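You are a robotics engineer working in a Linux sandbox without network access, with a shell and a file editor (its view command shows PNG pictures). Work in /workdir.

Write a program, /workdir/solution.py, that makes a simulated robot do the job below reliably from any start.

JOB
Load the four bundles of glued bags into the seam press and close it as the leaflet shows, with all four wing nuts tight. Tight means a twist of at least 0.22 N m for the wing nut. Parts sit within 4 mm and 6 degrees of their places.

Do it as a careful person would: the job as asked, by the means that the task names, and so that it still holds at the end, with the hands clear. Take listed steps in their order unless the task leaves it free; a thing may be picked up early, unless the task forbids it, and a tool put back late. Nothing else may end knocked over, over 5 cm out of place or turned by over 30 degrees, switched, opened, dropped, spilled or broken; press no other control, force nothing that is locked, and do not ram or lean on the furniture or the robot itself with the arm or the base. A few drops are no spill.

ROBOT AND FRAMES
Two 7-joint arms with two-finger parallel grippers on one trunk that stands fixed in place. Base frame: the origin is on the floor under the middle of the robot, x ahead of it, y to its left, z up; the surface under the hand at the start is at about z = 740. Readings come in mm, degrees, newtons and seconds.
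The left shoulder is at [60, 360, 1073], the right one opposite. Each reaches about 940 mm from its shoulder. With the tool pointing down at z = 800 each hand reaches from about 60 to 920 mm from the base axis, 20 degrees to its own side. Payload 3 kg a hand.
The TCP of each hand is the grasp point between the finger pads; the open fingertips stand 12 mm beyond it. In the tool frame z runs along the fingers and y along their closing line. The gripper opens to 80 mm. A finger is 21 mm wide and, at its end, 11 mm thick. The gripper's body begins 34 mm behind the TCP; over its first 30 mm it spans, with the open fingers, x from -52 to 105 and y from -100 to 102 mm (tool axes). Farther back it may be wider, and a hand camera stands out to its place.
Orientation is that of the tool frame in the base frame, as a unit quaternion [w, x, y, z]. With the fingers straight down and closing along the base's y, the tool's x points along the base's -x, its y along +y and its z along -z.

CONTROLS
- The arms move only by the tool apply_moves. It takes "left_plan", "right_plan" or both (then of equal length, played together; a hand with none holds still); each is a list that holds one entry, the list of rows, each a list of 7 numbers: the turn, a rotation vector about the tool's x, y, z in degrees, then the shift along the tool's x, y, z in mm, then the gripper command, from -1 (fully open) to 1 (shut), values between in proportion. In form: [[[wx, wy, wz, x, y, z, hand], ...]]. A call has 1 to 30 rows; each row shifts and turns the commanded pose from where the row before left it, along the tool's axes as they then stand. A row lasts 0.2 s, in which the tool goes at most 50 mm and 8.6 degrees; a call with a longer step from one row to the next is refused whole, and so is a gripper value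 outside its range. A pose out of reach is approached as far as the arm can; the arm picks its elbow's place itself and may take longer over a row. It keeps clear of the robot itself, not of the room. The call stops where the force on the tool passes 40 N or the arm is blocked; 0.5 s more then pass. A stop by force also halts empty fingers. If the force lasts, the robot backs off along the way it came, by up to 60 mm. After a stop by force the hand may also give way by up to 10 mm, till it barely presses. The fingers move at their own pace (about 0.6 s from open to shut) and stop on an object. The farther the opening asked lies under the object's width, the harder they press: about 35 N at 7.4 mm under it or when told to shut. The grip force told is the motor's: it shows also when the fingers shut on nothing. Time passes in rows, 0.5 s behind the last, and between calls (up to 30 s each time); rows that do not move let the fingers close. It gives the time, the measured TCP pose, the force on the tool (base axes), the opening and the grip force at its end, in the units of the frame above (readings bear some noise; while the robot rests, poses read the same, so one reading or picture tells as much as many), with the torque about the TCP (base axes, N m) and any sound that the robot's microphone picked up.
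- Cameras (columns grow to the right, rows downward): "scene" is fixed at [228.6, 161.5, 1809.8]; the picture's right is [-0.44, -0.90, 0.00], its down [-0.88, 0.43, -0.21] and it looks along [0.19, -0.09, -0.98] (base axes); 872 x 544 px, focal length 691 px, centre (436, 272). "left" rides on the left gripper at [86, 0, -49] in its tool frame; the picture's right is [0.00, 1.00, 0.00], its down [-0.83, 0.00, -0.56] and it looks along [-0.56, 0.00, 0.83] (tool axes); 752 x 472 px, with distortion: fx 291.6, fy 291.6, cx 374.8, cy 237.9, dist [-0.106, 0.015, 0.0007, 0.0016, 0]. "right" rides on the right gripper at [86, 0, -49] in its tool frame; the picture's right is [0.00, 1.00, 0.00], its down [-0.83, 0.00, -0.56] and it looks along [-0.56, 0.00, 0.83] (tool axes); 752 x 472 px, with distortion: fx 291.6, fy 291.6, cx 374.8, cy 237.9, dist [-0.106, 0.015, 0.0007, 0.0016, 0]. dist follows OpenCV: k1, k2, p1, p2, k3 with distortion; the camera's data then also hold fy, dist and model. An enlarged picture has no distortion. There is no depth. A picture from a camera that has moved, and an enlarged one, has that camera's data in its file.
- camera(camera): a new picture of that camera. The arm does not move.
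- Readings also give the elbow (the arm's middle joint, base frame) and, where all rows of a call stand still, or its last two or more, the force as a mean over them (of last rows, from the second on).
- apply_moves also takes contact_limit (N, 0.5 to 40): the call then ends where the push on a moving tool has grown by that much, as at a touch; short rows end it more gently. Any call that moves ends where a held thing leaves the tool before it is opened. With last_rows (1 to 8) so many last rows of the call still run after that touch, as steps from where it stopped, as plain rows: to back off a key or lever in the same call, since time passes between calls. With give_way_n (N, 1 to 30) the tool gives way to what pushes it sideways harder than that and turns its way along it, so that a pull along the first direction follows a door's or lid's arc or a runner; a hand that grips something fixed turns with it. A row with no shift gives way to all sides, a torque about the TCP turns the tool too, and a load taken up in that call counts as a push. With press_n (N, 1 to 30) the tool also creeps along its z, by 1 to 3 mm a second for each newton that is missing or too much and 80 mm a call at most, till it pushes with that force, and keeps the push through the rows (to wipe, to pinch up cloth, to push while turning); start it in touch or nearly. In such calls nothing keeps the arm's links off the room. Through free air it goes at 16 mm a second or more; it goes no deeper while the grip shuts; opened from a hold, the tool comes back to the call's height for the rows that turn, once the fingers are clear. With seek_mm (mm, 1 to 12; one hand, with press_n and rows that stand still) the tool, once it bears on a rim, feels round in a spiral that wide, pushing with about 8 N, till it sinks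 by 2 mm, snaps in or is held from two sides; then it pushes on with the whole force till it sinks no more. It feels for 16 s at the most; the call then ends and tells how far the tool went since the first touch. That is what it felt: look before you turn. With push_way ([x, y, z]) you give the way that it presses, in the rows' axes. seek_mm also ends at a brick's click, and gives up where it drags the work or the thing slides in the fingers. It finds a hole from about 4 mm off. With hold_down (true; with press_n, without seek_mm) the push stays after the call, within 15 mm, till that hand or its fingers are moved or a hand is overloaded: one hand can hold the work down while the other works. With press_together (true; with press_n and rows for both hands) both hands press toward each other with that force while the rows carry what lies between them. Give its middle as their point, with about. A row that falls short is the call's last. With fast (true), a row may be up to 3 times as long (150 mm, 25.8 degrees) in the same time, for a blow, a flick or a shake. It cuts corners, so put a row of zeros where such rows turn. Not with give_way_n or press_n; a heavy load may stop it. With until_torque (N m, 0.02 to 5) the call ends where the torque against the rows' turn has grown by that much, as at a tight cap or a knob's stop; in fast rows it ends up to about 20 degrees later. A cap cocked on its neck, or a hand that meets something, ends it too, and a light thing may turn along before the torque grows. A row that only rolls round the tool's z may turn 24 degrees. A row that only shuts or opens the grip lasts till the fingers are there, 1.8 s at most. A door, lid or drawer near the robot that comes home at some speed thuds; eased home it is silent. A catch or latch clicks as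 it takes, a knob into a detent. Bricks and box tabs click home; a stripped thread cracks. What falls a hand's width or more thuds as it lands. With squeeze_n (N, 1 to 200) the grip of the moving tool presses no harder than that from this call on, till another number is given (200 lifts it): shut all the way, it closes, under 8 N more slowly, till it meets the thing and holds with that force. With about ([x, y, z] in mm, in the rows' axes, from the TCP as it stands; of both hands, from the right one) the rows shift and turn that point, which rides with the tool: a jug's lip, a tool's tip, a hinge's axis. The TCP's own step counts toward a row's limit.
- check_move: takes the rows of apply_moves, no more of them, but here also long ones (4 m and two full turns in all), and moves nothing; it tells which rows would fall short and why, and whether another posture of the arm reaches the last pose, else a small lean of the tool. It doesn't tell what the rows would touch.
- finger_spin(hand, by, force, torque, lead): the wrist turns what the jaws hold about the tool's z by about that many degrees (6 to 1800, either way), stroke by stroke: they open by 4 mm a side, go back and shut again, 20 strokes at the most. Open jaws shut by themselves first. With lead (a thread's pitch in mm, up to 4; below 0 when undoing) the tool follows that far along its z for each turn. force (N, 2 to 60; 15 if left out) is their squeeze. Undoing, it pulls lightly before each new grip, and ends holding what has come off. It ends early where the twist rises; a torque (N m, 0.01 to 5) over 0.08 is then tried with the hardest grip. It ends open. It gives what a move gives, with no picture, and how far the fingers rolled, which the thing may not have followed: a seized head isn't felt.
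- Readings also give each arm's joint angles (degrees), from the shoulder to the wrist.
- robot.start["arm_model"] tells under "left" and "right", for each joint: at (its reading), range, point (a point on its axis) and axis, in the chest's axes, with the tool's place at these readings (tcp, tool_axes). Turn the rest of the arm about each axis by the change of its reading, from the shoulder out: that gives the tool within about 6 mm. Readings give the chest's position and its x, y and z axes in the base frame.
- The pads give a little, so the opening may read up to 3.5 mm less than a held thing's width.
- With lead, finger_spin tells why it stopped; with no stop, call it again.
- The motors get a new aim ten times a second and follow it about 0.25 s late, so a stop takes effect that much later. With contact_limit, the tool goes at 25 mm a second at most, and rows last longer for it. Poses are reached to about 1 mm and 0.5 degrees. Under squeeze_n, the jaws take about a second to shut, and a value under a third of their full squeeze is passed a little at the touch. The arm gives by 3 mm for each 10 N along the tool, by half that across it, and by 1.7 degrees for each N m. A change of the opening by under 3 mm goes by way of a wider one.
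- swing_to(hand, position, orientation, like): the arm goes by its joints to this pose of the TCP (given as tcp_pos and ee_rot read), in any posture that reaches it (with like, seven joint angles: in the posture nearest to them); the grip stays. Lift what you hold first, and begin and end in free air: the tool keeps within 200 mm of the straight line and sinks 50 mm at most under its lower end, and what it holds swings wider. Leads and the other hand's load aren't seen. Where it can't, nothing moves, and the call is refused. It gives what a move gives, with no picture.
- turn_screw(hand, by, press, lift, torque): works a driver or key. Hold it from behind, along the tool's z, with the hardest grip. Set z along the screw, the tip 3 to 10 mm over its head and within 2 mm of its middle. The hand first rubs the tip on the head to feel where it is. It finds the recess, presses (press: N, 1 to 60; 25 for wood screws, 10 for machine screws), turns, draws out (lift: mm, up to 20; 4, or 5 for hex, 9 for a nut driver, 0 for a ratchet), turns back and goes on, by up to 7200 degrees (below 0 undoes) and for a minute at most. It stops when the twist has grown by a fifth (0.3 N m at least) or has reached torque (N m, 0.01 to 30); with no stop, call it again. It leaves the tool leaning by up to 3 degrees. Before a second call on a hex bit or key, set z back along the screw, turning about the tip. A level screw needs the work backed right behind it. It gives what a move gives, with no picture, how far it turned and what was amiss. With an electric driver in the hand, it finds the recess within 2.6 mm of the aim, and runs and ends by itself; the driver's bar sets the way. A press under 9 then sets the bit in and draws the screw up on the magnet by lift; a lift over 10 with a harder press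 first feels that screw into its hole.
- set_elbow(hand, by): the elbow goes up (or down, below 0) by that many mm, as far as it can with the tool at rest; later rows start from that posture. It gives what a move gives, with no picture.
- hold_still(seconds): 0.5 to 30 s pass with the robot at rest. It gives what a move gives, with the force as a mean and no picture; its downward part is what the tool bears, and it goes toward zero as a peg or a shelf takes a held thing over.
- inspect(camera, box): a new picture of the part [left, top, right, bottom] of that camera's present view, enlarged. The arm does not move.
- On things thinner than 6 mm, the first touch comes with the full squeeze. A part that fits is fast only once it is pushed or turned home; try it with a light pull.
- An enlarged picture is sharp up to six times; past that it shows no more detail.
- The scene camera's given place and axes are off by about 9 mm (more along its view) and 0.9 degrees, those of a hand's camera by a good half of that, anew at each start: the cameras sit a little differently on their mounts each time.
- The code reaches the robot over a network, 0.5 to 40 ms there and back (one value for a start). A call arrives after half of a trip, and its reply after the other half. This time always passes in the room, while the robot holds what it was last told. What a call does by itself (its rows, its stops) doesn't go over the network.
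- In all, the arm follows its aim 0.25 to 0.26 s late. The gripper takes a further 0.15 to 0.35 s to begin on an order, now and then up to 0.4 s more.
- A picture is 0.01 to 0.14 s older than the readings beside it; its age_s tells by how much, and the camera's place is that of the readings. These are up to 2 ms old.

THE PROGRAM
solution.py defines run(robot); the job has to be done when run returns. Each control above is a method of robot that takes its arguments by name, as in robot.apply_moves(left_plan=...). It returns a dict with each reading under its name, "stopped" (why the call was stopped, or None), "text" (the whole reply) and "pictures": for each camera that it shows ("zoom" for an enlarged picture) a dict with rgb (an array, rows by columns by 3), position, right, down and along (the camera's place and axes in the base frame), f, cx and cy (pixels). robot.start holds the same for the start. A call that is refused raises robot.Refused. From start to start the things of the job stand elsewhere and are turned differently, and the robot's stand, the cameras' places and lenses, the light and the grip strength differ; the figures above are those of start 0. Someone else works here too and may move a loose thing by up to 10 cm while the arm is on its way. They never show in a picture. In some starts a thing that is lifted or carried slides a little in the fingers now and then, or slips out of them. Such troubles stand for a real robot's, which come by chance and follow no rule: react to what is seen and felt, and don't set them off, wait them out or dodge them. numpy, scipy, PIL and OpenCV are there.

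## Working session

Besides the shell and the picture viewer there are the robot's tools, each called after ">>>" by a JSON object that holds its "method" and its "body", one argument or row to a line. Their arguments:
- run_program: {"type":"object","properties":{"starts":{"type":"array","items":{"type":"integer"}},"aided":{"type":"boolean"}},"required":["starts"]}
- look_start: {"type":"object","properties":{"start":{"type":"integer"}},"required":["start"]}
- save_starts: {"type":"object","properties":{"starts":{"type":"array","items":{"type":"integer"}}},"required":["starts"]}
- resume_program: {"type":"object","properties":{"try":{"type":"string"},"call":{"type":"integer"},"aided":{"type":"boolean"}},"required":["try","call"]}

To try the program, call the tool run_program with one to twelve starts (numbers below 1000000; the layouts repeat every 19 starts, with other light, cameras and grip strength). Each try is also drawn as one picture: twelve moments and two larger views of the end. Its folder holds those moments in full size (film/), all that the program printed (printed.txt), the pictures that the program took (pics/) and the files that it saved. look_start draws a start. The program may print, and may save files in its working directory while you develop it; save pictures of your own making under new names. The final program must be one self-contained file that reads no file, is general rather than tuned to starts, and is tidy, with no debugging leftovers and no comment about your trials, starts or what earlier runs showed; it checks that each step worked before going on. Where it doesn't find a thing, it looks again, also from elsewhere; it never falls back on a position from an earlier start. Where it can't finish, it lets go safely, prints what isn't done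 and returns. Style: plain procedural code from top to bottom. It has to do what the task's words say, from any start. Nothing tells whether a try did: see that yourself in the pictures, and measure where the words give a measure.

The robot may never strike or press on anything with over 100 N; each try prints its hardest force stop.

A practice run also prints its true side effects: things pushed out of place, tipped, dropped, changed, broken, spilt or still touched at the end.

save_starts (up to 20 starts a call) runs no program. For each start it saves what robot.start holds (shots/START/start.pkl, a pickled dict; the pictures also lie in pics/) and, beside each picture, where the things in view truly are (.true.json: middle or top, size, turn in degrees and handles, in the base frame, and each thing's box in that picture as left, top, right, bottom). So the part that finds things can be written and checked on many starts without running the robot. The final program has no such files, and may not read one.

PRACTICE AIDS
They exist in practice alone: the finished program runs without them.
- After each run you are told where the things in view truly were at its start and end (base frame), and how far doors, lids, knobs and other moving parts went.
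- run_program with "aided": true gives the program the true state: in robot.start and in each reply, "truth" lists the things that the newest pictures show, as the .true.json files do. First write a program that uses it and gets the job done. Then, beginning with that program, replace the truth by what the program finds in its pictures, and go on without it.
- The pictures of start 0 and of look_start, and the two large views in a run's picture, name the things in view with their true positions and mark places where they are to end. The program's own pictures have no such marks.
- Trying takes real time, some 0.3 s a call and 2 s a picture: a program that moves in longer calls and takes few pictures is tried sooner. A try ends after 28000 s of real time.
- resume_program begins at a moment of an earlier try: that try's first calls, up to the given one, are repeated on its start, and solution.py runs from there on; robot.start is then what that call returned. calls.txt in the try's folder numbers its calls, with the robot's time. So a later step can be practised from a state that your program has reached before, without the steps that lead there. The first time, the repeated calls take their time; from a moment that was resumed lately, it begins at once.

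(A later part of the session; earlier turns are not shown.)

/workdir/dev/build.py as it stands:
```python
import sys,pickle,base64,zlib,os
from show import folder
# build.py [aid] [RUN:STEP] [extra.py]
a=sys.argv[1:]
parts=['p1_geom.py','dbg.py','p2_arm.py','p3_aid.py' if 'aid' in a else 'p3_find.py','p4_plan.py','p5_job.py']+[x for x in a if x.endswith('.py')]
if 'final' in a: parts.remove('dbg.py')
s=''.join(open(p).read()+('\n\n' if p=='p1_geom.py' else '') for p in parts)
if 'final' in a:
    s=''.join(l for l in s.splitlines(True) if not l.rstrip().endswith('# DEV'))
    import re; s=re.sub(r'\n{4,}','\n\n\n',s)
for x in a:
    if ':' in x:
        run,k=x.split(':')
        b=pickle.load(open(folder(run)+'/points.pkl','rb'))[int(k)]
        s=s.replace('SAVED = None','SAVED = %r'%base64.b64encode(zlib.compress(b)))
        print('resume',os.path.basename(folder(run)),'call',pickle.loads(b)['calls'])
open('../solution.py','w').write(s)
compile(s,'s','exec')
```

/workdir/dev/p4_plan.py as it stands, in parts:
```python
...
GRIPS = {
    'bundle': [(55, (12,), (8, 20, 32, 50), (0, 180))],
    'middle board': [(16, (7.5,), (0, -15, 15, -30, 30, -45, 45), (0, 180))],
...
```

```bash
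cd /workdir/dev; sed -n 12,40p x10.py; for d in ../runs/03[0-6]*; do if grep -q "def probe" $d/solution.py 2>/dev/null; then echo $d; cat $d/printed.txt | cut -c1-170 | grep -v "\*" | head -30; fi; done
```

```text
        for x in XS:
            T = frame(s - R @ [x, y, -22], R)
            go(hand, up(tool(hand), max(0, T[2, 3] - tool(hand)[2, 3])), T)
            hit = glide(hand, frame(s - R @ [x, y, -72], R), pace=.06, limit=2.5)
            q = put(inv(tool(hand)), s)
            row.append(f"{q[0]:.0f},{q[1]:.0f}:{q[2]:.0f}" + ('' if hit else '-'))
        print('y', y, ' '.join(row), flush=True)
    go(hand, up(tool(hand), 100))

def run(robot):
    global note_call, log
    note_call = log = lambda *a: None
    begin(robot)
    if abs(truth('press bed')[0][0, 3] - 375) < 3:
        state.update(things=[], started=False)
        rise('left', TABLE + 330); rise('right', TABLE + 330)
        return probe('left', (116, 110, 104, 96, 86, 76, 68, 60), (0, -14, 14, -18, 18))
    get_ready()
    rng = np.random.default_rng(int(bed()['pose'][0, 3]))
    for name in ('wing nut', 'washer'):
        parts = sorted((p for p in loose_parts() if p['name'] == name), key=lambda p: -p['pose'][0, 3] * (p['pose'][0, 3] < 680))
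        for part in parts:
            for k in range(3):
                ways = ways_to_pick(part, state['things'])
                if not on_table(part['pose']) or not ways or ways[0]['cost'] > 3 or part['lost']: break
                way = ways[0]; hand = way['hand']
                if not attempt(fetch, way): continue
                h, t = rng.uniform(50, 120), rng.uniform(0, 12)
                go(hand, up(tool(hand), TABLE + h - part['pose'][2, 3]) @ frame(R=turn('y', t)))
../runs/035_start3
y 102 -62:-76- -54:-73- -47:-75- -45:-76- -34:-77- -31:-34 -23:-34
y 90 -61:-76- -55:-75- -49:-74- -42:-56 -34:-49 -30:-34 -24:-34
y 70 -61:-76- -55:-63 -48:-49 -43:-42 -34:-34 -30:-33 -24:-30
y 50 -60:-73- -52:-54 -49:-46 -41:-39 -37:-35 -29:-31 -25:-30
y 35 -61:-75- -53:-63 -46:-49 -44:-45 -37:-39 -31:-34 -23:-31
y 20 -62:-75- -53:-72 -48:-60 -42:-54 -36:-47 -30:-34 -24:-35
../runs/035_start7
y -102 86:-75- 73:-75- 62:-77- 54:-76- 49:-77- 44:-75- 34:-74- 31:-34 23:-34
y -90 86:-77- 72:-75- 61:-76- 54:-76- 48:-74- 42:-60 38:-53 29:-35 26:-35
y -70 86:-76- 72:-74- 61:-75- 54:-68 50:-56 43:-43 34:-35 29:-34 23:-30
y -50 85:-74- 73:-75- 60:-75- 55:-65 49:-50 42:-42 37:-37 29:-32 23:-29
y -35 85:-76- 73:-76- 62:-75- 54:-70 46:-53 43:-48 38:-42 29:-35 25:-32
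y -20 84:-76- 71:-78- 62:-75- 55:-75- 48:-65 43:-57 37:-51 29:-35 24:-34
../runs/036_start11
The wing nut is not where it was seen; looking again.
wing nut 118 9  [-43.  35.] 753 lean 121 roll 0
wing nut 83 2  [ 2. -1.] 740 lean 0 roll 0
wing nut 85 5  [ 2. -1.] 740 lean 0 roll 0
wing nut 104 4  [ 2. -1.] 741 lean 0 roll 0
washer 67 7  [-1. 12.] 739 lean 0 roll 0
The washer is not where it was seen; looking again.
washer 102 2  [11.  6.] 740 lean 0 roll 0
washer 81 4  [14.  4.] 750 lean 91 roll 0
washer 83 0  [-1.  1.] 739 lean 0 roll 0
washer 106 4  [-2. -1.] 740 lean 0 roll 0
washer 106 8  [-17. -10.] 753 lean 90 roll 0
washer 78 11  [-40.  -8.] 739 lean 0 roll 0
washer 94 11  [27. -7.] 751 lean 91 roll 0
real 997 MB 240 cpu 178
../runs/036_start13
wing nut 93 2  [-1.  1.] 740 lean 0 roll 0
wing nut 64 12  [-33.  21.] 752 lean 118 roll 1
wing nut 109 5  [-1. -0.] 741 lean 0 roll 0
wing nut 108 8  [-65.   6.] 748 lean 91 roll -19
wing nut 113 9  [22. 45.] 751 lean 90 roll -18
washer 88 11  [-14.  -2.] 740 lean 0 roll 0
washer 104 6  [-73.  -1.] 740 lean 0 roll 0
washer 110 7  [-4. 37.] 740 lean 0 roll 0
washer 54 11  [ 4. -3.] 740 lean 0 roll 0
washer 113 1  [2. 0.] 739 lean 0 roll 0
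real 763 MB 239 cpu 156
../runs/036_start7
y 0 115,-1:-73- 110,-1:-64 103,2:-58 96,-0:-49 87,-1:-54 77,-1:-60 68,1:-71- 60,-1:-72-
y -14 115,-14:-73- 110,-12:-66 105,-14:-59 96,-13:-49 84,-15:-74- 76,-14:-61 67,-14:-72- 58,-14:-72-
y 14 116,13:-72- 110,14:-67 106,15:-61 96,15:-50 84,15:-55 76,14:-62 68,15:-71- 59,13:-70-
y -18 115,-19:-73- 111,-19:-72- 104,-19:-72- 95,-19:-71- 86,-18:-71- 76,-19:-73- 68,-19:-71- 58,-17:-70-
y 18 116,16:-72- 108,19:-71- 103,18:-73- 98,17:-72- 85,18:-74- 76,19:-71- 69,18:-72- 58,16:-73-
../runs/036_start9
wing nut 69 6  [  -4. -138.] 764 lean 4 roll 4
wing nut 108 10  [50. 38.] 753 lean 120 roll 0
wing nut 86 0  [0. 0.] 740 lean 0 roll 0
wing nut 59 11  [-10. -43.] 748 lean 90 roll -18
washer 59 2  [1. 3.] 739 lean 0 roll 0
washer 109 4  [  3. -54.] 740 lean 0 roll 0
washer 114 6  [-1. -2.] 739 lean 0 roll 0
washer 97 11  [-14. -12.] 740 lean 0 roll 0
washer 91 5  [-25.  -6.] 751 lean 90 roll 0
washer 95 6  [5. 4.] 739 lean 0 roll 0
washer 89 0  [0. 1.] 740 lean 0 roll 0
washer 65 0  [0. 3.] 739 lean 0 roll 0
real 2327 MB 389 cpu 694
```

```bash
cd /workdir/dev; sed -i 's/(8, 20, 32, 50)/(8, 20, 38, 50)/' p4_plan.py; export OMP_NUM_THREADS=1; (python tplan.py 0 1 2 3 4 5 6 7 8 > /tmp/a.txt 2>&1 &  python tplan.py 9 10 11 12 13 14 15 16 17 18 > /tmp/b.txt 2>&1; wait); cat /tmp/a.txt /tmp/b.txt | sed 's/clamp //g; s/wing //g'
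```

```text
0 18.0 [washer [289, -89] -> [540, -40] l c0 g10 t0] [nut [269, 88] -> [480, 260] l c1.8 g10 t0] b38r [bar [513, 90] -> [560, -160] l c9.8 g3.5 t0] b38l b8l b8l
1 9.1 [bar [521, 96] -> [320, -40] r c6.6 g4.5 t0] b38l b38l b8l b8r
2 12.7 [bar [452, 39] -> [500, -100] l c3.2 g6.6 t12] [washer [216, 158] -> [520, 160] r c3.6 g7 t12] [washer [317, -127] -> [480, -40] l c4.2 g7 t24] [washer [377, -116] -> [520, -160] l c3.6 g6.2 t12] b38r b38l b8l b8l
3 12.3 [bar [562, -18] -> [580, -20] l c0 g10 t0] [washer [266, -42] -> [380, -220] r c2.9 g5.7 t0] b38r [bar [500, 36] -> [580, -280] r c10.7 g3.5 t0] b38r b8l b8r
4 11.1 [bar [522, 85] -> [520, 160] l c4.5 g9.5 t12] [bar [568, -10] -> [580, -20] l c0 g10 t0] [washer [267, -28] -> [340, -200] r c0.2 g10 t0] [nut [503, -77] -> [540, -120] l c3.1 g10 t24] b38r b38r b8r b38l [nut [540, -120] -> [540, -120] r c5.1 g10 t24] nut:l7
5 12.4 [washer [217, 17] -> [320, -180] l c1.6 g9.1 t12] b38l [bar [495, 62] -> [320, -240] l c0 g10 t0] b38l b8r [bundle [286, -385] -> [300, -380] l c2 g10 t12] b50l
6 13.1 b38l [bar [514, -31] -> [420, -220] r c1.7 g7.3 t0] [bar [563, -58] -> [560, -40] r c4.1 g10 t12] b38r b8r b8r
7 9.8 [bar [514, -67] -> [640, 60] l c0 g10 t0] [washer [263, -91] -> [320, 140] l c1.5 g7.6 t0] b38r b38r b8r b8l
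8 11.2 [bar [513, -10] -> [580, 0] l c9.8 g3.5 t0] [bar [278, -67] -> [620, -180] r c9.8 g3.5 t0] [washer [276, 98] -> [540, 120] r c3.6 g7.9 t24] b38l b38r b8l b8r
9 6.3 [bar [515, -57] -> [660, -120] r c0.6 g10 t0] b38l b38r b8r b50l
10 14.2 [bar [523, 0] -> [680, -40] l c0.2 g9 t0] [bar [569, -36] -> [680, -120] r c0.3 g10 t0] [washer [271, 118] -> [540, 120] l c1.3 g10 t0] b38l b38r b8r b8r washer:l6
11 8.7 [bar [551, 127] -> [660, -80] r c0 g10 t0] [washer [538, 276] -> [580, 220] l c0.5 g9 t0] b38l b38l b8r b8r
12 18.6 [bar [622, 134] -> [640, 140] l c0.4 g8.4 t0] [washer [335, 95] -> [540, 240] r c3.2 g10 t24] b38l [bar [567, 94] -> [460, -200] l c3 g6 t0] b38l b8r b8r
13 9.0 [bar [477, 15] -> [620, -60] r c8.3 g5.7 t24] [washer [326, 127] -> [320, 140] l c0 g10 t0] b38r b38r b8l b8r
14 9.7 [bar [514, 17] -> [640, -120] r c1.7 g8.1 t0] [washer [270, 107] -> [500, 240] r c3.8 g7.5 t24] [washer [453, -129] -> [460, -140] r c0 g10 t0] b38l b38l b8r b8r washer:r6
15 9.4 [bar [520, -50] -> [520, -80] l c2 g10 t12] [washer [328, -122] -> [560, -200] r c0 g10 t0] [washer [416, -124] -> [580, -120] r c0 g10 t0] b38r b38l b8l b8r
16 9.7 [bar [493, 75] -> [640, -80] l c9.8 g3.5 t0] [washer [429, -152] -> [420, -180] r c0.5 g8.1 t0] [washer [506, -88] -> [520, -80] l c0.1 g10 t0] b38l b38r b8r b8r
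17 10.6 [bar [464, -42] -> [520, -100] r c0.2 g9 t0] [washer [433, 115] -> [440, 120] r c0.1 g10 t0] b38l [bar [411, -25] -> [440, -160] l c11 g3.5 t0] b38l b8r b38l
18 14.3 [washer [526, -145] -> [440, -200] r c1.8 g8.9 t12] [nut [371, 138] -> [620, -100] l c1.4 g10 t12] b38r [bar [517, -6] -> [580, -280] r c0 g10 t0] b38r b8l b8r
```

```bash
cd /workdir/dev; python build.py; wc -l p*.py dbg.py ../solution.py; ls ../runs | tail -5
```

```text
   344 p1_geom.py
   151 p2_arm.py
    24 p3_aid.py
   397 p3_find.py
   177 p4_plan.py
   636 p5_job.py
    51 dbg.py
  1758 ../solution.py
  3538 total
041_start52
041_start53
041_start54
041_start55
042_start55
```

```bash
cd /workdir/dev; cat p1_geom.py dbg.py
```

```text
"""Load the seam press: bundles, boards, clamp bars, washers and wing nuts, in the leaflet's order.

Lengths are in mm. A pose is a 4 x 4 matrix. A part's frame has its origin in the middle of its
underside, x along its length and z up.
"""
from functools import cache
from itertools import product

import cv2
import numpy as np
from scipy.optimize import least_squares
from scipy.spatial import ConvexHull, cKDTree
from scipy.spatial.transform import Rotation

# ---------------------------------------------------------------- poses


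def frame(p=(0, 0, 0), R=np.eye(3)):
    T = np.eye(4)
    T[:3, :3], T[:3, 3] = R, p
    return T


def turn(axis, degrees):
    return Rotation.from_euler(axis, degrees, degrees=True).as_matrix()


def flat(p, yaw):
    return frame(p, turn('z', yaw))


def inv(T):
    return frame(-T[:3, :3].T @ T[:3, 3], T[:3, :3].T)


def put(T, points):
    return np.asarray(points, float) @ T[:3, :3].T + T[:3, 3]


def twist(d):
    """Pose from a shift and a rotation vector in degrees."""
    return frame(d[:3], Rotation.from_rotvec(d[3:], degrees=True).as_matrix())


def untwist(T):
    return np.r_[T[:3, 3], Rotation.from_matrix(T[:3, :3]).as_rotvec(degrees=True)]


def shifted(T, d):
    return frame(T[:3, 3] + d, T[:3, :3])


def up(T, dz):
    return shifted(T, [0, 0, dz])


def level(T):
    return flat(T[:3, 3], yaw_of(T))


def yaw_of(T):
    return np.degrees(np.arctan2(T[1, 0] - T[0, 1], T[0, 0] + T[1, 1]))


def lean_of(T):
    return np.degrees(np.arccos(min(1., abs(T[2, 2]))))


def nearest(angle, to, period=360):
    return to + (angle - to + period / 2) % period - period / 2


def apart(A, B):
    return np.linalg.norm(A[:2, 3] - B[:2, 3])


# ---------------------------------------------------------------- shapes


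def box(x, y, z, lx, ly, h):
    return 'box', np.array([x - lx / 2, y - ly / 2, z]), np.array([x + lx / 2, y + ly / 2, z + h])


def rod(x, y, z, r, h):
    return 'rod', np.array([x, y, z], float), r, h


def panel(x, y, z, lx, ly):
    return 'panel', *box(x, y, z, lx, ly, 0)[1:]


def ring(x, y, z, r):
    return 'ring', np.array([x, y, z], float), r


def plate(corners, thickness):
    """A convex outline in the x-z plane, that thick along y."""
    faces = [np.array([(x, y, z) for x, z in corners], float) for y in (-thickness / 2, thickness / 2)]
    return 'plate', faces, np.unique(ConvexHull(np.vstack(faces)).equations.round(6), axis=0)


def stud(x, y, z):
    return [rod(x, y, z, 3.92, STUD_TOP - 1.7 - z), rod(x, y, STUD_TOP - 1.7, 3, 1.7)]


CORNERS = [(-1, -1), (1, 1), (-1, 1), (1, -1)]
STUD_X, STUD_Y, STUD_TOP = 100, 56, 109
POCKET_Y = 37.5
TABLE = 740
WING = [(8, 2.5), (13.9, 4.2), (20.9, 12), (20.5, 19.3), (18.2, 22.3), (12.2, 22.4), (7.1, 12.1)]
SHAPE = {
    'bed': [box(0, 0, 0, 247.2, 163.2, 22.5), box(0, 0, 22.5, 139.2, 15.2, 10)]
    + [box(85 * a, 30 * b, 22.5, 5.4, 27.4, 6) for a, b in CORNERS]
    + [piece for a, b in CORNERS for piece in stud(STUD_X * a, STUD_Y * b, 22.5)],
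    'middle board': [box(0, 0, 0, 236, 152, 6), box(0, 0, 6, 139.5, 15.8, 10.7)]
    + [box(85 * a, 30 * b, 6, 5.6, 28, 5.8) for a, b in CORNERS]
    + [ring(STUD_X * a, STUD_Y * b, 6, 5.3) for a, b in CORNERS],
    'top board': [box(0, 0, 0, 235.6, 151.6, 11.5), box(0, 0, 11.5, 139.3, 15.3, 20.5)]
    + [ring(STUD_X * a, STUD_Y * b, 11.5, 5.3) for a, b in CORNERS],
    'leaflet': [box(155, 0, -2, 300, 420, 2), panel(50.5, -101.5, 0, 69, 102)],
    'bundle': [box(0, 0, 0, 160, 54.6, 18), panel(-44.55, 0, 18, 64, 48.1), panel(44.55, 0, 18, 64, 48.1)],
    'clamp bar': [box(0, 0, 0, 151.5, 24, 12), ring(-STUD_Y, 0, 12, 5.2), ring(STUD_Y, 0, 12, 5.2)],
    'washer': [rod(0, 0, 0, 11, 9), ring(0, 0, 9, 4.6), ring(0, 0, .3, 11)],
    'wing nut': [rod(0, 0, 0, 8.4, 11.1), ring(0, 0, 11.1, 4.4), ring(0, 0, .3, 8.4)]
    + [plate([(a * x, z) for x, z in WING], 3.8) for a in (-1, 1)],
}
# In the tool's frame: the gripper's rail, its rounded body in five steps, the camera, its stalk and the wrist.
HAND = [box(0, 0, -34, 48, 170, 12), box(0, 0, -104, 62, 208, 73), box(0, 0, -104, 78, 166, 69),
        box(0, 0, -104, 92, 158, 63), box(0, 0, -104, 104, 150, 55), box(0, 0, -104, 82, 188, 56),
        box(88, 0, -81, 34, 26, 33), box(55, 0, -95, 50, 10, 27), box(0, 0, -260, 170, 170, 156)]


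def placed(shape, T):
    """A shape of boxes, rods and rings, moved to a level pose that is square to its axes."""
    return [(kind, *np.sort(put(T, s), 0)) if kind == 'box' else (kind, put(T, s[0]), *s[1:]) for kind, *s in shape]


def line_points(a, b, step):
    a, b = np.array(a, float), np.array(b, float)
    length = np.linalg.norm(b - a)
    n = max(1, int(length / step + .137))
    return a + ((np.arange(n) + .5) / n)[:, None] * (b - a), np.tile((b - a) / length, (n, 1))


def ring_points(centre, r, step):
    a = np.linspace(0, 2 * np.pi, max(12, int(2 * np.pi * r / step)), endpoint=False)
    return centre + r * np.c_[np.cos(a), np.sin(a), 0 * a], np.c_[-np.sin(a), np.cos(a), 0 * a]


def outline(shape, eye, step):
    """Points on the edges of a shape as seen from eye, and the edges' directions there."""
    edges = []
    for kind, *s in shape:
        if kind in ('box', 'panel'):
            lo, hi = s
            c = [(lo[0], lo[1]), (hi[0], lo[1]), (hi[0], hi[1]), (lo[0], hi[1])]
            edges += [line_points((*c[i - 1], hi[2]), (*c[i], hi[2]), 2 * step) for i in range(4)]
        elif kind == 'rod':
            c, r, h = s
            edges.append(ring_points(c + [0, 0, h], r, step / 2))
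            d = eye[:2] - c[:2]
            if np.linalg.norm(d) > 3 * r and h > 2:
                for a in np.arctan2(d[1], d[0]) + np.array([-1, 1]) * np.arccos(r / np.linalg.norm(d)):
                    foot = c + [r * np.cos(a), r * np.sin(a), 0]
                    edges.append(line_points(foot, foot + [0, 0, h], step))
        elif kind == 'ring':
            edges.append(ring_points(s[0], s[1], step / 2))
        elif kind == 'plate':
            edges += [line_points(a, b, step) for face in s[0] for a, b in zip(face, face[1:])]
    return np.vstack([e[0] for e in edges]), np.vstack([e[1] for e in edges])


def hidden(points, eye, shape, grow):
    """Which points the solids of a shape, grown by that much, hide from eye."""
    d = eye - points
    d[np.abs(d) < 1e-9] = 1e-9
    hit = np.zeros(len(points), bool)
    for kind, *s in shape:
        if kind == 'box':
            a, b = (s[0] - grow - points) / d, (s[1] + grow - points) / d
            t0, t1 = np.minimum(a, b).max(1), np.maximum(a, b).min(1)
        elif kind == 'rod':
            c, r, h = s
            q = points[:, :2] - c[:2]
            A, B = (d[:, :2] ** 2).sum(1), (q * d[:, :2]).sum(1)
            root = np.sqrt(np.maximum(B * B - A * ((q * q).sum(1) - (r + grow) ** 2), 0))
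            a, b = (c[2] - grow - points[:, 2]) / d[:, 2], (c[2] + h + grow - points[:, 2]) / d[:, 2]
            t0, t1 = np.maximum((-B - root) / A, np.minimum(a, b)), np.minimum((root - B) / A, np.maximum(a, b))
        elif kind == 'plate':
            slope = d @ s[1][:, :3].T + 1e-12
            t = (grow - s[1][:, 3] - points @ s[1][:, :3].T) / slope
            t0, t1 = np.where(slope < 0, t, -np.inf).max(1), np.where(slope > 0, t, np.inf).min(1)
        else:
            continue
        hit |= (t0 < t1) & (t1 > 0) & (t0 < 1)
    return hit


@cache
def surface(name):
    """Points that cover a shape's upper side and mark the rim of its underside."""
    points = []
    for kind, *s in SHAPE[name]:
        if kind == 'box':
            x, y = np.meshgrid(*[np.linspace(s[0][i], s[1][i], int((s[1][i] - s[0][i]) / 5) + 2) for i in (0, 1)])
            points += [np.c_[x.ravel(), y.ravel(), np.full(x.size, s[1][2])], list(product(*zip(s[0], s[1])))]
        elif kind == 'rod':
            points += [ring_points(s[0] + [0, 0, z], s[1], 3)[0] for z in (0, s[2])]
        elif kind == 'plate':
            points += s[0]
    return np.vstack(points)


def on_table(pose):
    return abs(pose[2, 3] - TABLE) < 4.5 and lean_of(pose) < 2.5 and pose[2, 2] > 0


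def obstacles(things, near, but=None, within=230):
    """Points on the things round a pose; if that is on the table, all that stands on the table is put at its height."""
    points = [np.empty((0, 3))]
    for name, pose in [(thing['name'], thing['pose']) for thing in things if thing is not but]:
        points.append(put(up(pose, (near[2, 3] - pose[2, 3]) * (on_table(near) and on_table(pose))), surface(name)))
    points = np.vstack(points)
    return points[np.linalg.norm(points[:, :2] - near[:2, 3], axis=1) < within]


def finger_shape(opening):
    return [box(0, s * (opening / 2 + (inner + outer) / 2), z, 21, outer - inner, h) for s in (-1, 1)
            for inner, outer, z, h in ((0, 14, 0, 12), (0, 20, -10, 10), (6, 27, -34, 24))]


# ---------------------------------------------------------------- fitting shapes to pictures


def pixels(pic, points):
    """Where points, given in the camera's frame, show in its picture."""
    xy = points[:, :2] / np.maximum(points[:, 2:], 1.)
    if 'dist' in pic:
        k1, k2, p1, p2, k3 = pic['dist']
        x, y = xy.T
        r2 = np.minimum(x * x + y * y, 4.)
        k = 1 + r2 * (k1 + r2 * (k2 + r2 * k3))
        xy = np.c_[x * k + 2 * p1 * x * y + p2 * (r2 + 2 * x * x), y * k + p1 * (r2 + 2 * y * y) + 2 * p2 * x * y]
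    return xy * [pic['f'], pic.get('fy', pic['f'])] + [pic['cx'], pic['cy']]


def sample(image, uv):
    uv = uv.astype(np.float32)
    return cv2.remap(image, uv[..., 0], uv[..., 1], cv2.INTER_CUBIC, borderMode=cv2.BORDER_REPLICATE)


def in_view(pic, points, margin=4):
    """Which points of the base frame lie inside the picture and are not behind a finger."""
    uv = pixels(pic, put(inv(pic['camera']), points))
    inside = (uv > margin).all(1) & (uv < np.array(pic['rgb'].shape[1::-1]) - 1 - margin).all(1)
    T = inv(pic['tool'])
    return inside & ~hidden(put(T, points), put(T, pic['camera'][:3, 3]), finger_shape(pic['opening']), .6)


def soft(pic):
    if 'soft' not in pic:
        pic['soft'] = cv2.GaussianBlur(np.log(pic['rgb'].astype(np.float32) + 40), (0, 0), .8)
    return pic['soft']


def edge_peaks(pic, uv, normal, reach):
    """Offsets and strengths of the colour edges along each normal, in half-pixel steps."""
    s = np.arange(-np.ceil(reach) - 1.5, np.ceil(reach) + 1.6, .5)
    across = uv[:, None] + s[None, :, None] * normal[:, None]
    along = (normal[:, ::-1] * [1, -1])[:, None]
    profile = sum(sample(soft(pic), across + k * along) for k in (-1.5, 0, 1.5)) / 3
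    slope = np.linalg.norm(profile[:, 2:] - profile[:, :-2], axis=2)
    a, b, c = slope[:, :-2], slope[:, 1:-1], slope[:, 2:]
    peak = (b > a) & (b >= c) & (b > .015)
    offset = s[2:-2] + .25 * (a - c) / np.minimum(a - 2 * b + c, -1e-6)
    return np.where(peak, offset, 0), np.where(peak, b, 0)


def best_shift(strength, J, sigma, full):
    """Random search for the change of pose that lays most outline points on edges; those of full strength count alike."""
    rng = np.random.default_rng(0)
    some = slice(None, None, 1 + len(J) // 300)
    strength, J = np.minimum(strength[some], full).astype(np.float32) ** .5, J[some]
    n = strength.shape[1]
    tries = rng.normal(size=(3000, 6)) * sigma * .7
    for blur, spread in ((6, .25), (4, .12), (3, .06), (2, .03), (2, 0)):
        field = cv2.GaussianBlur(cv2.dilate(strength, np.ones((1, 3))), (4 * blur + 1, 1), blur / 1.5)
        field = np.pad(field, ((0, 0), (1, 1)))
        k = np.clip(np.rint(2 * tries @ J.T + (n + 1) / 2), 0, n + 1).astype(int)
        score = field[np.arange(len(J)), k].mean(1) * (1 - .005 * ((tries / sigma) ** 2).sum(1))
        best = tries[np.argsort(-score)[:30]]
        tries = np.vstack([best, np.repeat(best, 50, 0) + rng.normal(size=(1500, 6)) * sigma * spread])
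    return best[0]


def fit(pic, shape, guess, sigma, covers=(), full=.3):
    """Refine a pose on the picture's edges; sigma tells how unsure the guess is (shift, turn).

    Gives the pose and the share of the visible outline that lies on an edge.
    """
    sigma = np.array(sigma, float)
    prior = np.diag(sigma ** -2)
    to_camera, eye = inv(pic['camera']), pic['camera'][:3, 3]
    step = np.clip(4 * np.linalg.norm(eye - guess[:3, 3]) / pic['f'], .3, 2.5)
    d = np.zeros(6)
    for tolerance in (None, 4, 2.5, 1.5):
        T = guess @ twist(d)
        points, along = outline(shape, put(inv(T), eye), step)
        seen = ~hidden(points, put(inv(T), eye), shape, -.2) & in_view(pic, put(T, points))
        for other, pose in covers:
            seen &= ~hidden(put(inv(pose) @ T, points), put(inv(pose), eye), other, .6)
        if seen.sum() < 12:
            return guess, 0.
        points, along = points[seen], along[seen]
        uv = pixels(pic, put(to_camera @ T, points))
        tangent = pixels(pic, put(to_camera @ T, points + .1 * along)) - uv
        normal = tangent[:, ::-1] * [1, -1] / np.maximum(np.linalg.norm(tangent, axis=1), 1e-9)[:, None]
        J = np.stack([((pixels(pic, put(to_camera @ guess @ twist(d + e), points)) - uv) * normal).sum(1) / .02
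                      for e in .02 * np.eye(6)], 1)
        if tolerance is None:
            reach = np.clip(2 * np.percentile(np.linalg.norm(J * sigma, axis=1), 80), 5, 120)
            d = best_shift(edge_peaks(pic, uv, normal, reach)[1], J, sigma, full)
            continue
        offset, strength = edge_peaks(pic, uv, normal, tolerance)
        x, rows = np.zeros(6), np.arange(len(points))
        for tol in tolerance * np.array([1, .7, .5, .4]):
            miss = offset - (J @ x)[:, None]
            k = (np.sqrt(strength) * np.exp(-.5 * (miss / tol) ** 2)).argmax(1)
            weight = np.minimum(strength[rows, k] / .1, 1) / (1 + (2 * miss[rows, k] / tol) ** 2) ** 2 / (tol / 2 + 1) ** 2
            x = np.linalg.solve((J.T * weight) @ J + prior, (J.T * weight) @ offset[rows, k] - prior @ d)
        d = d + x
    good = (np.abs(offset[rows, k] - J @ x) < 1.2) & (strength[rows, k] > .025)
    pic.setdefault('marks', []).append((uv + normal * (J @ x)[:, None], good))  # DEV
    return guess @ twist(d), good.mean()


def fit_well(pic, shape, guess, sigma, covers=()):
    """The same, searching wider and for fainter edges while part of the outline is left off its edges."""
    best = guess, -1
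    for wider, full in ((1, .3), (2, .3), (1.5, .06)):
        if best[1] < .9:
            found = fit(pic, shape, guess, wider * np.array(sigma), covers, full)
            best = found if found[1] > best[1] + .04 else best
    return best
import pickle, time
PICS = []
T_START = time.time()
LOG = open('log.txt', 'w')
_print = print
def print(*a, **k):
    _print(*a, **k)
    if 'file' not in k: _print(*a, file=LOG, flush=True)
def log(*a):
    with np.printoptions(precision=2, suppress=True, linewidth=200):
        print(f"[{state.get('calls', 0)} {state['readings']['time']:.0f}s]", *[round(float(v), 2) if isinstance(v, (float, np.floating)) else v for v in a], file=LOG, flush=True)
def extra(reply):
    return [l for l in reply['text'].split('\n') if not l.startswith(('time', 'left_', 'right_', 'chest')) and 'joints allow' not in l]
def note_call(control, reply):
    e = [l.replace("; the commanded pose now lies on the row's line, as far along as the tool got", '').replace('the force on the tool changed by as much as was asked', 'touch') for l in extra(reply) if not l.startswith(('stops so far', 'hardest press', 'taken')) and 'times; it has' not in l]
    if e: log('    *', control, e)
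    if 'left_elbow' in reply:
        y = reply['left_elbow'][1]
        if y > max(410, state.get('elbow_y', 0)) + 3:
            state['elbow_y'] = y; log('    ! left elbow', reading('left', 'elbow'), reading('left', 'joint angles'))
def keep(pic):
    pic['call'] = state['calls']
    pic['marks'] = []
    q = {k: v for k, v in pic.items() if k not in ('soft', 'rgb', 'maps')}
    q['png'] = cv2.imencode('.jpg', pic['rgb'], [cv2.IMWRITE_JPEG_QUALITY, 97, cv2.IMWRITE_JPEG_SAMPLING_FACTOR, cv2.IMWRITE_JPEG_SAMPLING_FACTOR_444])[1]
    PICS.append(q)
def dump():
    import resource
    pickle.dump(PICS, open('pics.pkl', 'wb'))
    pickle.dump({k: v for k, v in state.items() if k not in ('robot', 'readings')}, open('state.pkl', 'wb'))
    print('real', round(time.time() - T_START), 'MB', resource.getrusage(0).ru_maxrss // 1000, 'cpu', round(time.process_time()))
def truth(name):
    return [flat([*t['centre'][:2], t['foot_top_z'][0]], t['yaw']) for t in state['robot'].start['truth'] if name in t['name']]
def ft(hand):
    return np.r_[reading(hand, 'force'), reading(hand, 'torque')]

POINTS = {}
SAVED = None
def checkpoint(k):
    state['step'] = k
    POINTS[k] = pickle.dumps({n: ({h: {a: (b[:, :, :0] if a == 'rgb' else b) for a, b in l.items()} for h, l in v.items()} if n == 'lens' else v) for n, v in state.items() if n not in ('robot', 'readings')})
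    pickle.dump(POINTS, open('points.pkl', 'wb'))
    log('STEP', k)
def restore():
    if SAVED:
        import base64, zlib
        state.update(pickle.loads(zlib.decompress(base64.b64decode(SAVED))))
        order('hold_still', seconds=.5)

NAMES={'press bed':'bed','glued sleeve bundle':'bundle','thin middle board':'middle board','green top board':'top board','clamp bar':'clamp bar','thick washer':'washer','wing nut':'wing nut'}
MAX_SETBACKS = 8
```

```bash
cd /workdir/dev; cat p2_arm.py p4_plan.py
```

```text
# ---------------------------------------------------------------- arms and hand cameras

DOWN = np.diag([-1., 1, -1])
SIDE = {'left': 1, 'right': -1}
OTHER = {'left': 'right', 'right': 'left'}
MOUNT = frame((86, 0, -49), np.array([[0, -.8269, -.5624], [1, 0, 0], [0, -.5624, .8269]]))
TIP = 12
state = {}


def order(control, **arguments):
    """Call one of the robot's controls and keep its readings."""
    reply = getattr(state['robot'], control)(**arguments)
    state['readings'].update(reply)
    state['calls'] = state.get('calls', 0) + 1  # DEV
    note_call(control, reply)  # DEV
    return reply


def reading(hand, name):
    return np.array(state['readings'][hand + '_' + name], float)


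def tool(hand):
    return frame(reading(hand, 'tcp_pos'), Rotation.from_quat(np.roll(reading(hand, 'ee_rot'), -1)).as_matrix())


def tool_at(p, yaw, tilt=0.):
    return frame(p, turn('z', yaw) @ turn('y', tilt) @ DOWN)


def bearing(hand, p):
    return np.degrees(np.arctan2(p[1] - 360 * SIDE[hand], p[0] - 60))


def radius(hand, p):
    return np.hypot(p[1] - 360 * SIDE[hand], p[0] - 60)


def easy_yaw(hand, p):
    """The tool's yaw at which the wrist is in the middle of its range."""
    return bearing(hand, p) - 45 * SIDE[hand]


def tool_yaw(hand, T):
    return nearest(np.degrees(np.arctan2(-T[0, 1], T[1, 1])), easy_yaw(hand, T[:3, 3]))


def wrist(hand, G):
    return tool_yaw(hand, G) - easy_yaw(hand, G[:3, 3])


def play(hand, rows, **options):
    """Run rows of (turn, shift) with the hand's present grip, till they end or the call is stopped."""
    rows = [[float(v) for v in row] + [state['grip'][hand]] for row in rows]
    for first in range(0, len(rows), 30):
        reply = order('apply_moves', **{hand + '_plan': [rows[first:first + 30]]}, **options)
        if reply['stopped']:
            break
    return reply


def rows_to(hand, start, goal, pace):
    """Rows along a straight line, eased in and out, that turn the wrist the way that it can go."""
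    yaws = [tool_yaw(hand, T) for T in (start, goal)]
    leans = [turn('z', -yaw) @ T[:3, :3] for yaw, T in zip(yaws, (start, goal))]
    lean = Rotation.from_matrix(leans[0].T @ leans[1]).as_rotvec(degrees=True)
    shift = goal[:3, 3] - start[:3, 3]
    size = max(np.linalg.norm(shift) / 45, (abs(yaws[1] - yaws[0]) + np.linalg.norm(lean)) / 8) / pace
    n = int(np.ceil(size)) + (2 if size > 1 else 0)
    weights = np.ones(max(n, 1))
    if n > 2:
        weights[[0, -1]] = .4
    rows, last = [], start
    for t in np.cumsum(weights) / weights.sum():
        here = frame(start[:3, 3] + t * shift,
                     turn('z', yaws[0] + t * (yaws[1] - yaws[0])) @ leans[0] @ twist(np.r_[0, 0, 0, t * lean])[:3, :3])
        rows.append(np.roll(untwist(inv(last) @ here), 3))
        last = here
    return rows


def go(hand, *goals, pace=1., **options):
    """Move the tool through these poses and let it settle."""
    rows, start = [], tool(hand)
    for goal in goals:
        rows += rows_to(hand, start, goal, pace)
        start = goal
    return play(hand, rows + [np.zeros(6)] * 2, **options)


def glide(hand, *goals, pace=.3, limit=None, give_way=30):
    """A short move in the yielding mode, which is the exact one; tells whether the tool touched something."""
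    options = {'contact_limit': limit} if limit else {}
    return bool(go(hand, *goals, pace=pace, give_way_n=give_way, **options)['stopped'])


def swing(hand, goal):
    """Move by the joints to a pose in free air, ending with the elbow straight up; failing that, in a straight line."""
    p = goal[:3, 3] - 207 * goal[:3, 2]
    out, up = radius(hand, p) - 88, p[2] - 1073
    d = np.clip(np.hypot(out, up), 210, 715)
    shoulder = 75.4 - np.degrees(np.arctan2(up, out) + np.arccos((327 ** 2 + d * d - 393 ** 2) / (654 * d)))
    elbow = 206.7 - np.degrees(np.arccos((327 ** 2 + 393 ** 2 - d * d) / (654 * 393)))
    like = [-SIDE[hand] * bearing(hand, p), shoulder, 0, elbow, 0, 180 - shoulder - elbow,
            SIDE[hand] * (tool_yaw(hand, goal) - bearing(hand, p))]
    try:
        order('swing_to', hand=hand, position=goal[:3, 3].tolist(), like=[float(q) for q in like],
              orientation=np.roll(Rotation.from_matrix(goal[:3, :3]).as_quat(), 1).tolist())
    except state['robot'].Refused:
        log('    ! swing refused', hand, tool(hand)[:3, 3], goal[:3, 3])  # DEV
        go(hand, goal, pace=.7)
    order('hold_still', seconds=.5)


def open_to(hand, opening, **options):
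    state['grip'][hand] = float(np.clip(1 - opening / 40, -1, 1))
    play(hand, [np.zeros(6)] * 2, **options)
    return float(reading(hand, 'opening'))


def look(hand, at=None, width=None):
    """A picture of the hand's camera, enlarged to about that width round a point if one is given."""
    T = tool(hand)
    if at is None:
        pic = order('camera', camera=hand)['pictures'][hand]
    else:
        lens = state['lens'][hand]
        point = put(inv(T @ state['mount'][hand]), [at])
        size = np.array(lens['rgb'].shape[1::-1])
        half = np.minimum(max(lens['f'] * width / max(point[0, 2], 1) / 2, size[0] / 12) * size / size[0], size / 2)
        middle = np.clip(pixels(lens, point)[0], half, size - half)
        pic = order('inspect', camera=hand, box=[int(v) for v in np.r_[middle - half, middle + half]])['pictures']['zoom']
    pic = dict(pic, hand=hand, tool=T, camera=T @ state['mount'][hand], opening=float(reading(hand, 'opening')))
    keep(pic)  # DEV
    return pic


def aimed_at(point, distance, yaw, tilt=0., below=0.):
    """The tool's pose from which its camera sees a point, that many degrees under the picture's middle."""
    R = tool_at((0, 0, 0), yaw, tilt)[:3, :3]
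    ray = R @ MOUNT[:3, :3] @ turn('x', -below)[:, 2]
    return frame(np.asarray(point) - distance * ray - R @ MOUNT[:3, 3], R)


def begin(robot):
    state.update(robot=robot, readings=dict(robot.start), mount={hand: MOUNT for hand in SIDE},
                 lens={hand: robot.start['pictures'].get(hand) for hand in SIDE},
                 grip={hand: -1. for hand in SIDE}, things=[], failed=[], refuted=[], started=False)




# ---------------------------------------------------------------- choosing grips

# For each part: (width between the fingers, heights of the fingertips, shifts along the part, turns of the hand).
GRIPS = {
    'bundle': [(55, (12,), (8, 20, 38, 50), (0, 180))],
    'middle board': [(16, (7.5,), (0, -15, 15, -30, 30, -45, 45), (0, 180))],
    'top board': [(16, (14.5,), (0, -15, 15, -30, 30, -45, 45), (0, 180))],
    'clamp bar': [(24, (2.5, 5, 7.5), (-24, 24, -33, 33, -12, 12, 0, -45, 45, -60, 60), (0, 180))],
    'washer': [(22, (2, 4.5), (0,), range(0, 360, 15))],
    'wing nut': [(42, (9,), (0,), (90, 270)), (16.6, (2, 5), (0,), (0, 180, 20, 200, -20, 160))],
}
# A toppled part is pinched across its width or, failing that, along its axis, that far up the axis.
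TOPPLED_GRIPS = {'washer': [(22, (4,), (0,), (90, 270)), (9.5, (6,), (0,), (0, 180))],
                 'wing nut': [(42, (1,), (0,), (90, 270)), (20.5, (1,), (0,), (0, 180))]}
PINCH = {'washer': 4.5, 'wing nut': 12}
# The leans from which it sinks onto its foot, or onto its side, when it is let go.
ONTO_FOOT, ONTO_SIDE = 32, 87
TILTS = (0, -12, 12, -24, 24, 36, 45)
ROOM = 3


def toppled(part):
    return part['name'] in SMALL and part['pose'][2, 2] < .5


def footing(part):
    """The frame in which a part's grips are given: its own or, if it is toppled, a level one on the ground under it."""
    T = part['pose']
    if not toppled(part):
        return T
    x, y, _ = put(T, [0, 0, PINCH[part['name']]])
    return flat((x, y, put(T, surface(part['name']))[:, 2].min()), np.degrees(np.arctan2(T[1, 0], T[0, 0])))


def grip_pose(way):
    return footing(way['part']) @ way['rel']


def grips(part, tilts):
    """All ways to hold a part: the tool's pose in the part's footing, the width, and how awkward it is."""
    for kind, (width, tips, shifts, turns) in enumerate((TOPPLED_GRIPS if toppled(part) else GRIPS)[part['name']]):
        for tip, shift, spin, tilt in product(tips, shifts, turns, tilts):
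            height = tip + 10.5 * np.sin(np.radians(abs(tilt))) + TIP * np.cos(np.radians(tilt))
            yield (flat((0, 0, 0), spin) @ tool_at((-shift, 0, height), 0, tilt), width,
                   1.5 * kind + .7 * (tip - tips[0]) + .3 * shifts.index(shift) + .12 * abs(tilt))


def room(G, width, points=np.empty((0, 3))):
    """The least gap between the hand, on its way down to the pose G, and the table or these points."""
    x, y, z = put(inv(G), points).T
    outside = np.abs(y) - width / 2
    gaps = [np.maximum.reduce([np.abs(x) - 10.5, outside - 12.5, -outside, z - TIP + 8 * (z > TIP)]),
            np.maximum.reduce([np.abs(x) - 15, outside - 24, -outside, z + 6.5])]
    for _, lo, hi in HAND:
        gaps.append(np.maximum.reduce([lo[0] - x, x - hi[0], np.abs(y) - hi[1], z - hi[2] + 4]) - 3)
        gaps.append(put(G, list(product((lo[0], hi[0]), (lo[1], hi[1]), (hi[2],))))[:, 2] - TABLE)
    return np.concatenate(gaps).min()


def cramped(hand, G):
    """Whether, on the way down to G, the hand comes near the other arm's base or the wrist comes near the press."""
    base = np.linalg.norm(put(G, [(0, -104, -70), (0, 104, -70), (0, 0, -330)])[:, :2] - (60, -360 * SIDE[hand]), axis=1)
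    flange = put(G, (0, 0, -207))
    across = np.cross(G[:3, 2], ((60, 360 * SIDE[hand], 1473) - flange))
    across /= np.linalg.norm(across)
    joint = put(inv(bed()['pose']), flange + 88 * np.cross(across, G[:3, 2]) + np.outer((-70, 0, 70), across))
    return (base < (125, 125, 195)).any() or np.linalg.norm(np.maximum(np.abs(joint) - (105, 60, 120), 0), axis=1).min() < 70


def strain(hand, G):
    """How near the arm comes to its limits on the way down to G; infinite where it can't go."""
    r = radius(hand, G[:3, 3] - 207 * G[:3, 2])
    outward = r - radius(hand, G[:3, 3])
    if not 308 + 1.1 * max(0, -outward) < r < 778 - .4 * max(0, outward) \
            or not -122 < SIDE[hand] * wrist(hand, G) < 145 or lean_of(G) > 50 or G[2, 2] > 0 or cramped(hand, G):
        return np.inf
    return (max(0, 350 - r) + max(0, r - 720)) / 25 + (wrist(hand, G) / 110) ** 4


def ways_to_pick(part, things, tilts=(0,)):
    """The grips with which a hand can get at a part, the best first."""
    points, ways = obstacles(things, part['pose'], part), []
    for rel, width, awkward in grips(part, tilts):
        G = footing(part) @ rel
        hands = [hand for hand in SIDE if strain(hand, G) < np.inf]
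        gap = room(G, width, points) if hands else 0
        if gap >= ROOM:
            awkward += 4 * sum((np.abs(untwist(inv(G) @ old)) < (10, 10, 4, 14, 14, 40)).all() for old in state['failed'])
            ways += [dict(part=part, hand=hand, rel=rel, held=inv(G) @ part['pose'], width=width, opening=width + min(gap, 10),
                          cost=awkward + strain(hand, G) + .15 * max(0, 10 - gap) ** 2) for hand in hands]
    return sorted(ways, key=lambda way: way['cost'])


def way_to_put(way, place, points, least):
    """The way of picking, completed by the best turn of the part at a place; None if there is none."""
    spins = range(0, 360, 15) if way['part']['name'] in ('washer', 'wing nut') else (0, 180)
    start, options = way['part']['pose'] @ way['rel'], []
    for spin in spins:
        G = place @ flat((0, 0, 0), spin) @ way['rel']
        swivel = abs(tool_yaw(way['hand'], G) - tool_yaw(way['hand'], start))
        options.append((strain(way['hand'], G) + swivel / 120, spin, G))
    for cost, spin, G in sorted(options, key=lambda option: option[0]):
        if cost < np.inf and room(G, way['width'] + 4, points) >= least:
            return dict(way, spin=flat((0, 0, 0), spin), cost=way['cost'] + cost)


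def way_to_load(part, place, things):
    """The best way to take a part straight to its place in the press; None if there is none."""
    points = obstacles([thing for thing in things if thing['loaded']], place, within=170)
    best = None
    for way in [] if toppled(part) else ways_to_pick(part, things):
        if best and way['cost'] >= best['cost']:
            break
        way = way_to_put(way, place, points, .5)
        if way and (not best or way['cost'] < best['cost']):
            best = way
    return best


def laid(part, lean):
    """The pose of a part on the table, over the origin: flat or, if it is toppled, turned back to that lean at most."""
    if not toppled(part):
        return frame((0, 0, TABLE))
    T = inv(footing(part)) @ part['pose']
    T = frame(R=turn('x', min(0, lean - np.degrees(np.arctan2(-T[1, 2], T[2, 2]))))) @ T
    return up(T, TABLE - put(T, surface(part['name']))[:, 2].min())


def settable(ways, lean=180):
    """Those of the ways to hold a part with which it can be set down on the table, each with the part's pose at rest."""
    ways = [dict(way, rest=laid(way['part'], lean)) for way in ways]
    ends = [way['rest'] @ inv(way['held']) for way in ways]
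    return [way for way, G in zip(ways, ends) if room(G, way['width']) >= 6 and lean_of(G) < 50]


def ways_to_right(part, things):
    """The ways to turn a toppled part back onto its foot or, from farther over, onto its side."""
    return settable(ways_to_pick(part, things, (-12,)), ONTO_SIDE if part['pose'][2, 2] < -.25 else ONTO_FOOT)


def among_things(point):
    """Whether a point lies well within the part of the table where the things stood, away from walls and furniture."""
    return cv2.pointPolygonTest(state['table'], (float(point[0]), float(point[1])), True) > 45


def way_to_shift(ways, things, works):
    """One of these ways, completed by a free spot that works for what comes next; None if there is none."""
    if not ways:
        return None
    part, rest = ways[0]['part'], ways[0]['rest']
    ways, others = [way for way in ways if way['cost'] < ways[0]['cost'] + 5][:40], [thing for thing in things if thing is not part]
    crowd, body = cKDTree(obstacles(others, rest, None, np.inf)[:, :2]), surface(part['name'])[::3]
    spots = [(apart(frame((x, y, 0)), part['pose']) + .4 * abs(spin), x, y, spin)
             for x in range(240, 700, 20) for y in range(-500, 500, 20) if among_things((x, y))
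             for spin in (range(-135, 181, 45) if toppled(part) else (0, -45, 45, 90))]
    for _, x, y, spin in sorted(spots):
        spot = flat((x, y, 0), yaw_of(footing(part)) + spin) @ rest
        if crowd.query(put(spot, body)[:, :2], distance_upper_bound=28)[0].min() < np.inf:
            continue
        points = obstacles(others, spot, within=330)
        for way in ways:
            G = spot @ inv(way['held'])
            if strain(way['hand'], G) < 3 and among_things(spot[:3, 3] - 150 * G[:3, 2]) and room(G, way['width'] + 6, points) >= 6:
                if works(dict(part, pose=spot), others):
                    return dict(way, goal=G)
                break


def way_to_better(part, things, works):
    """The next move toward getting a part onto its foot at a spot that works; None if there is none."""
    if not toppled(part):
        return way_to_shift(settable(ways_to_pick(part, things, TILTS)), things, works)
    if ways_to_right(part, things):
        return way_to_shift(ways_to_right(part, things), things, lambda moved, others: True)
    return way_to_shift(settable(ways_to_pick(part, things) or ways_to_pick(part, things, TILTS)), things, ways_to_right)
```

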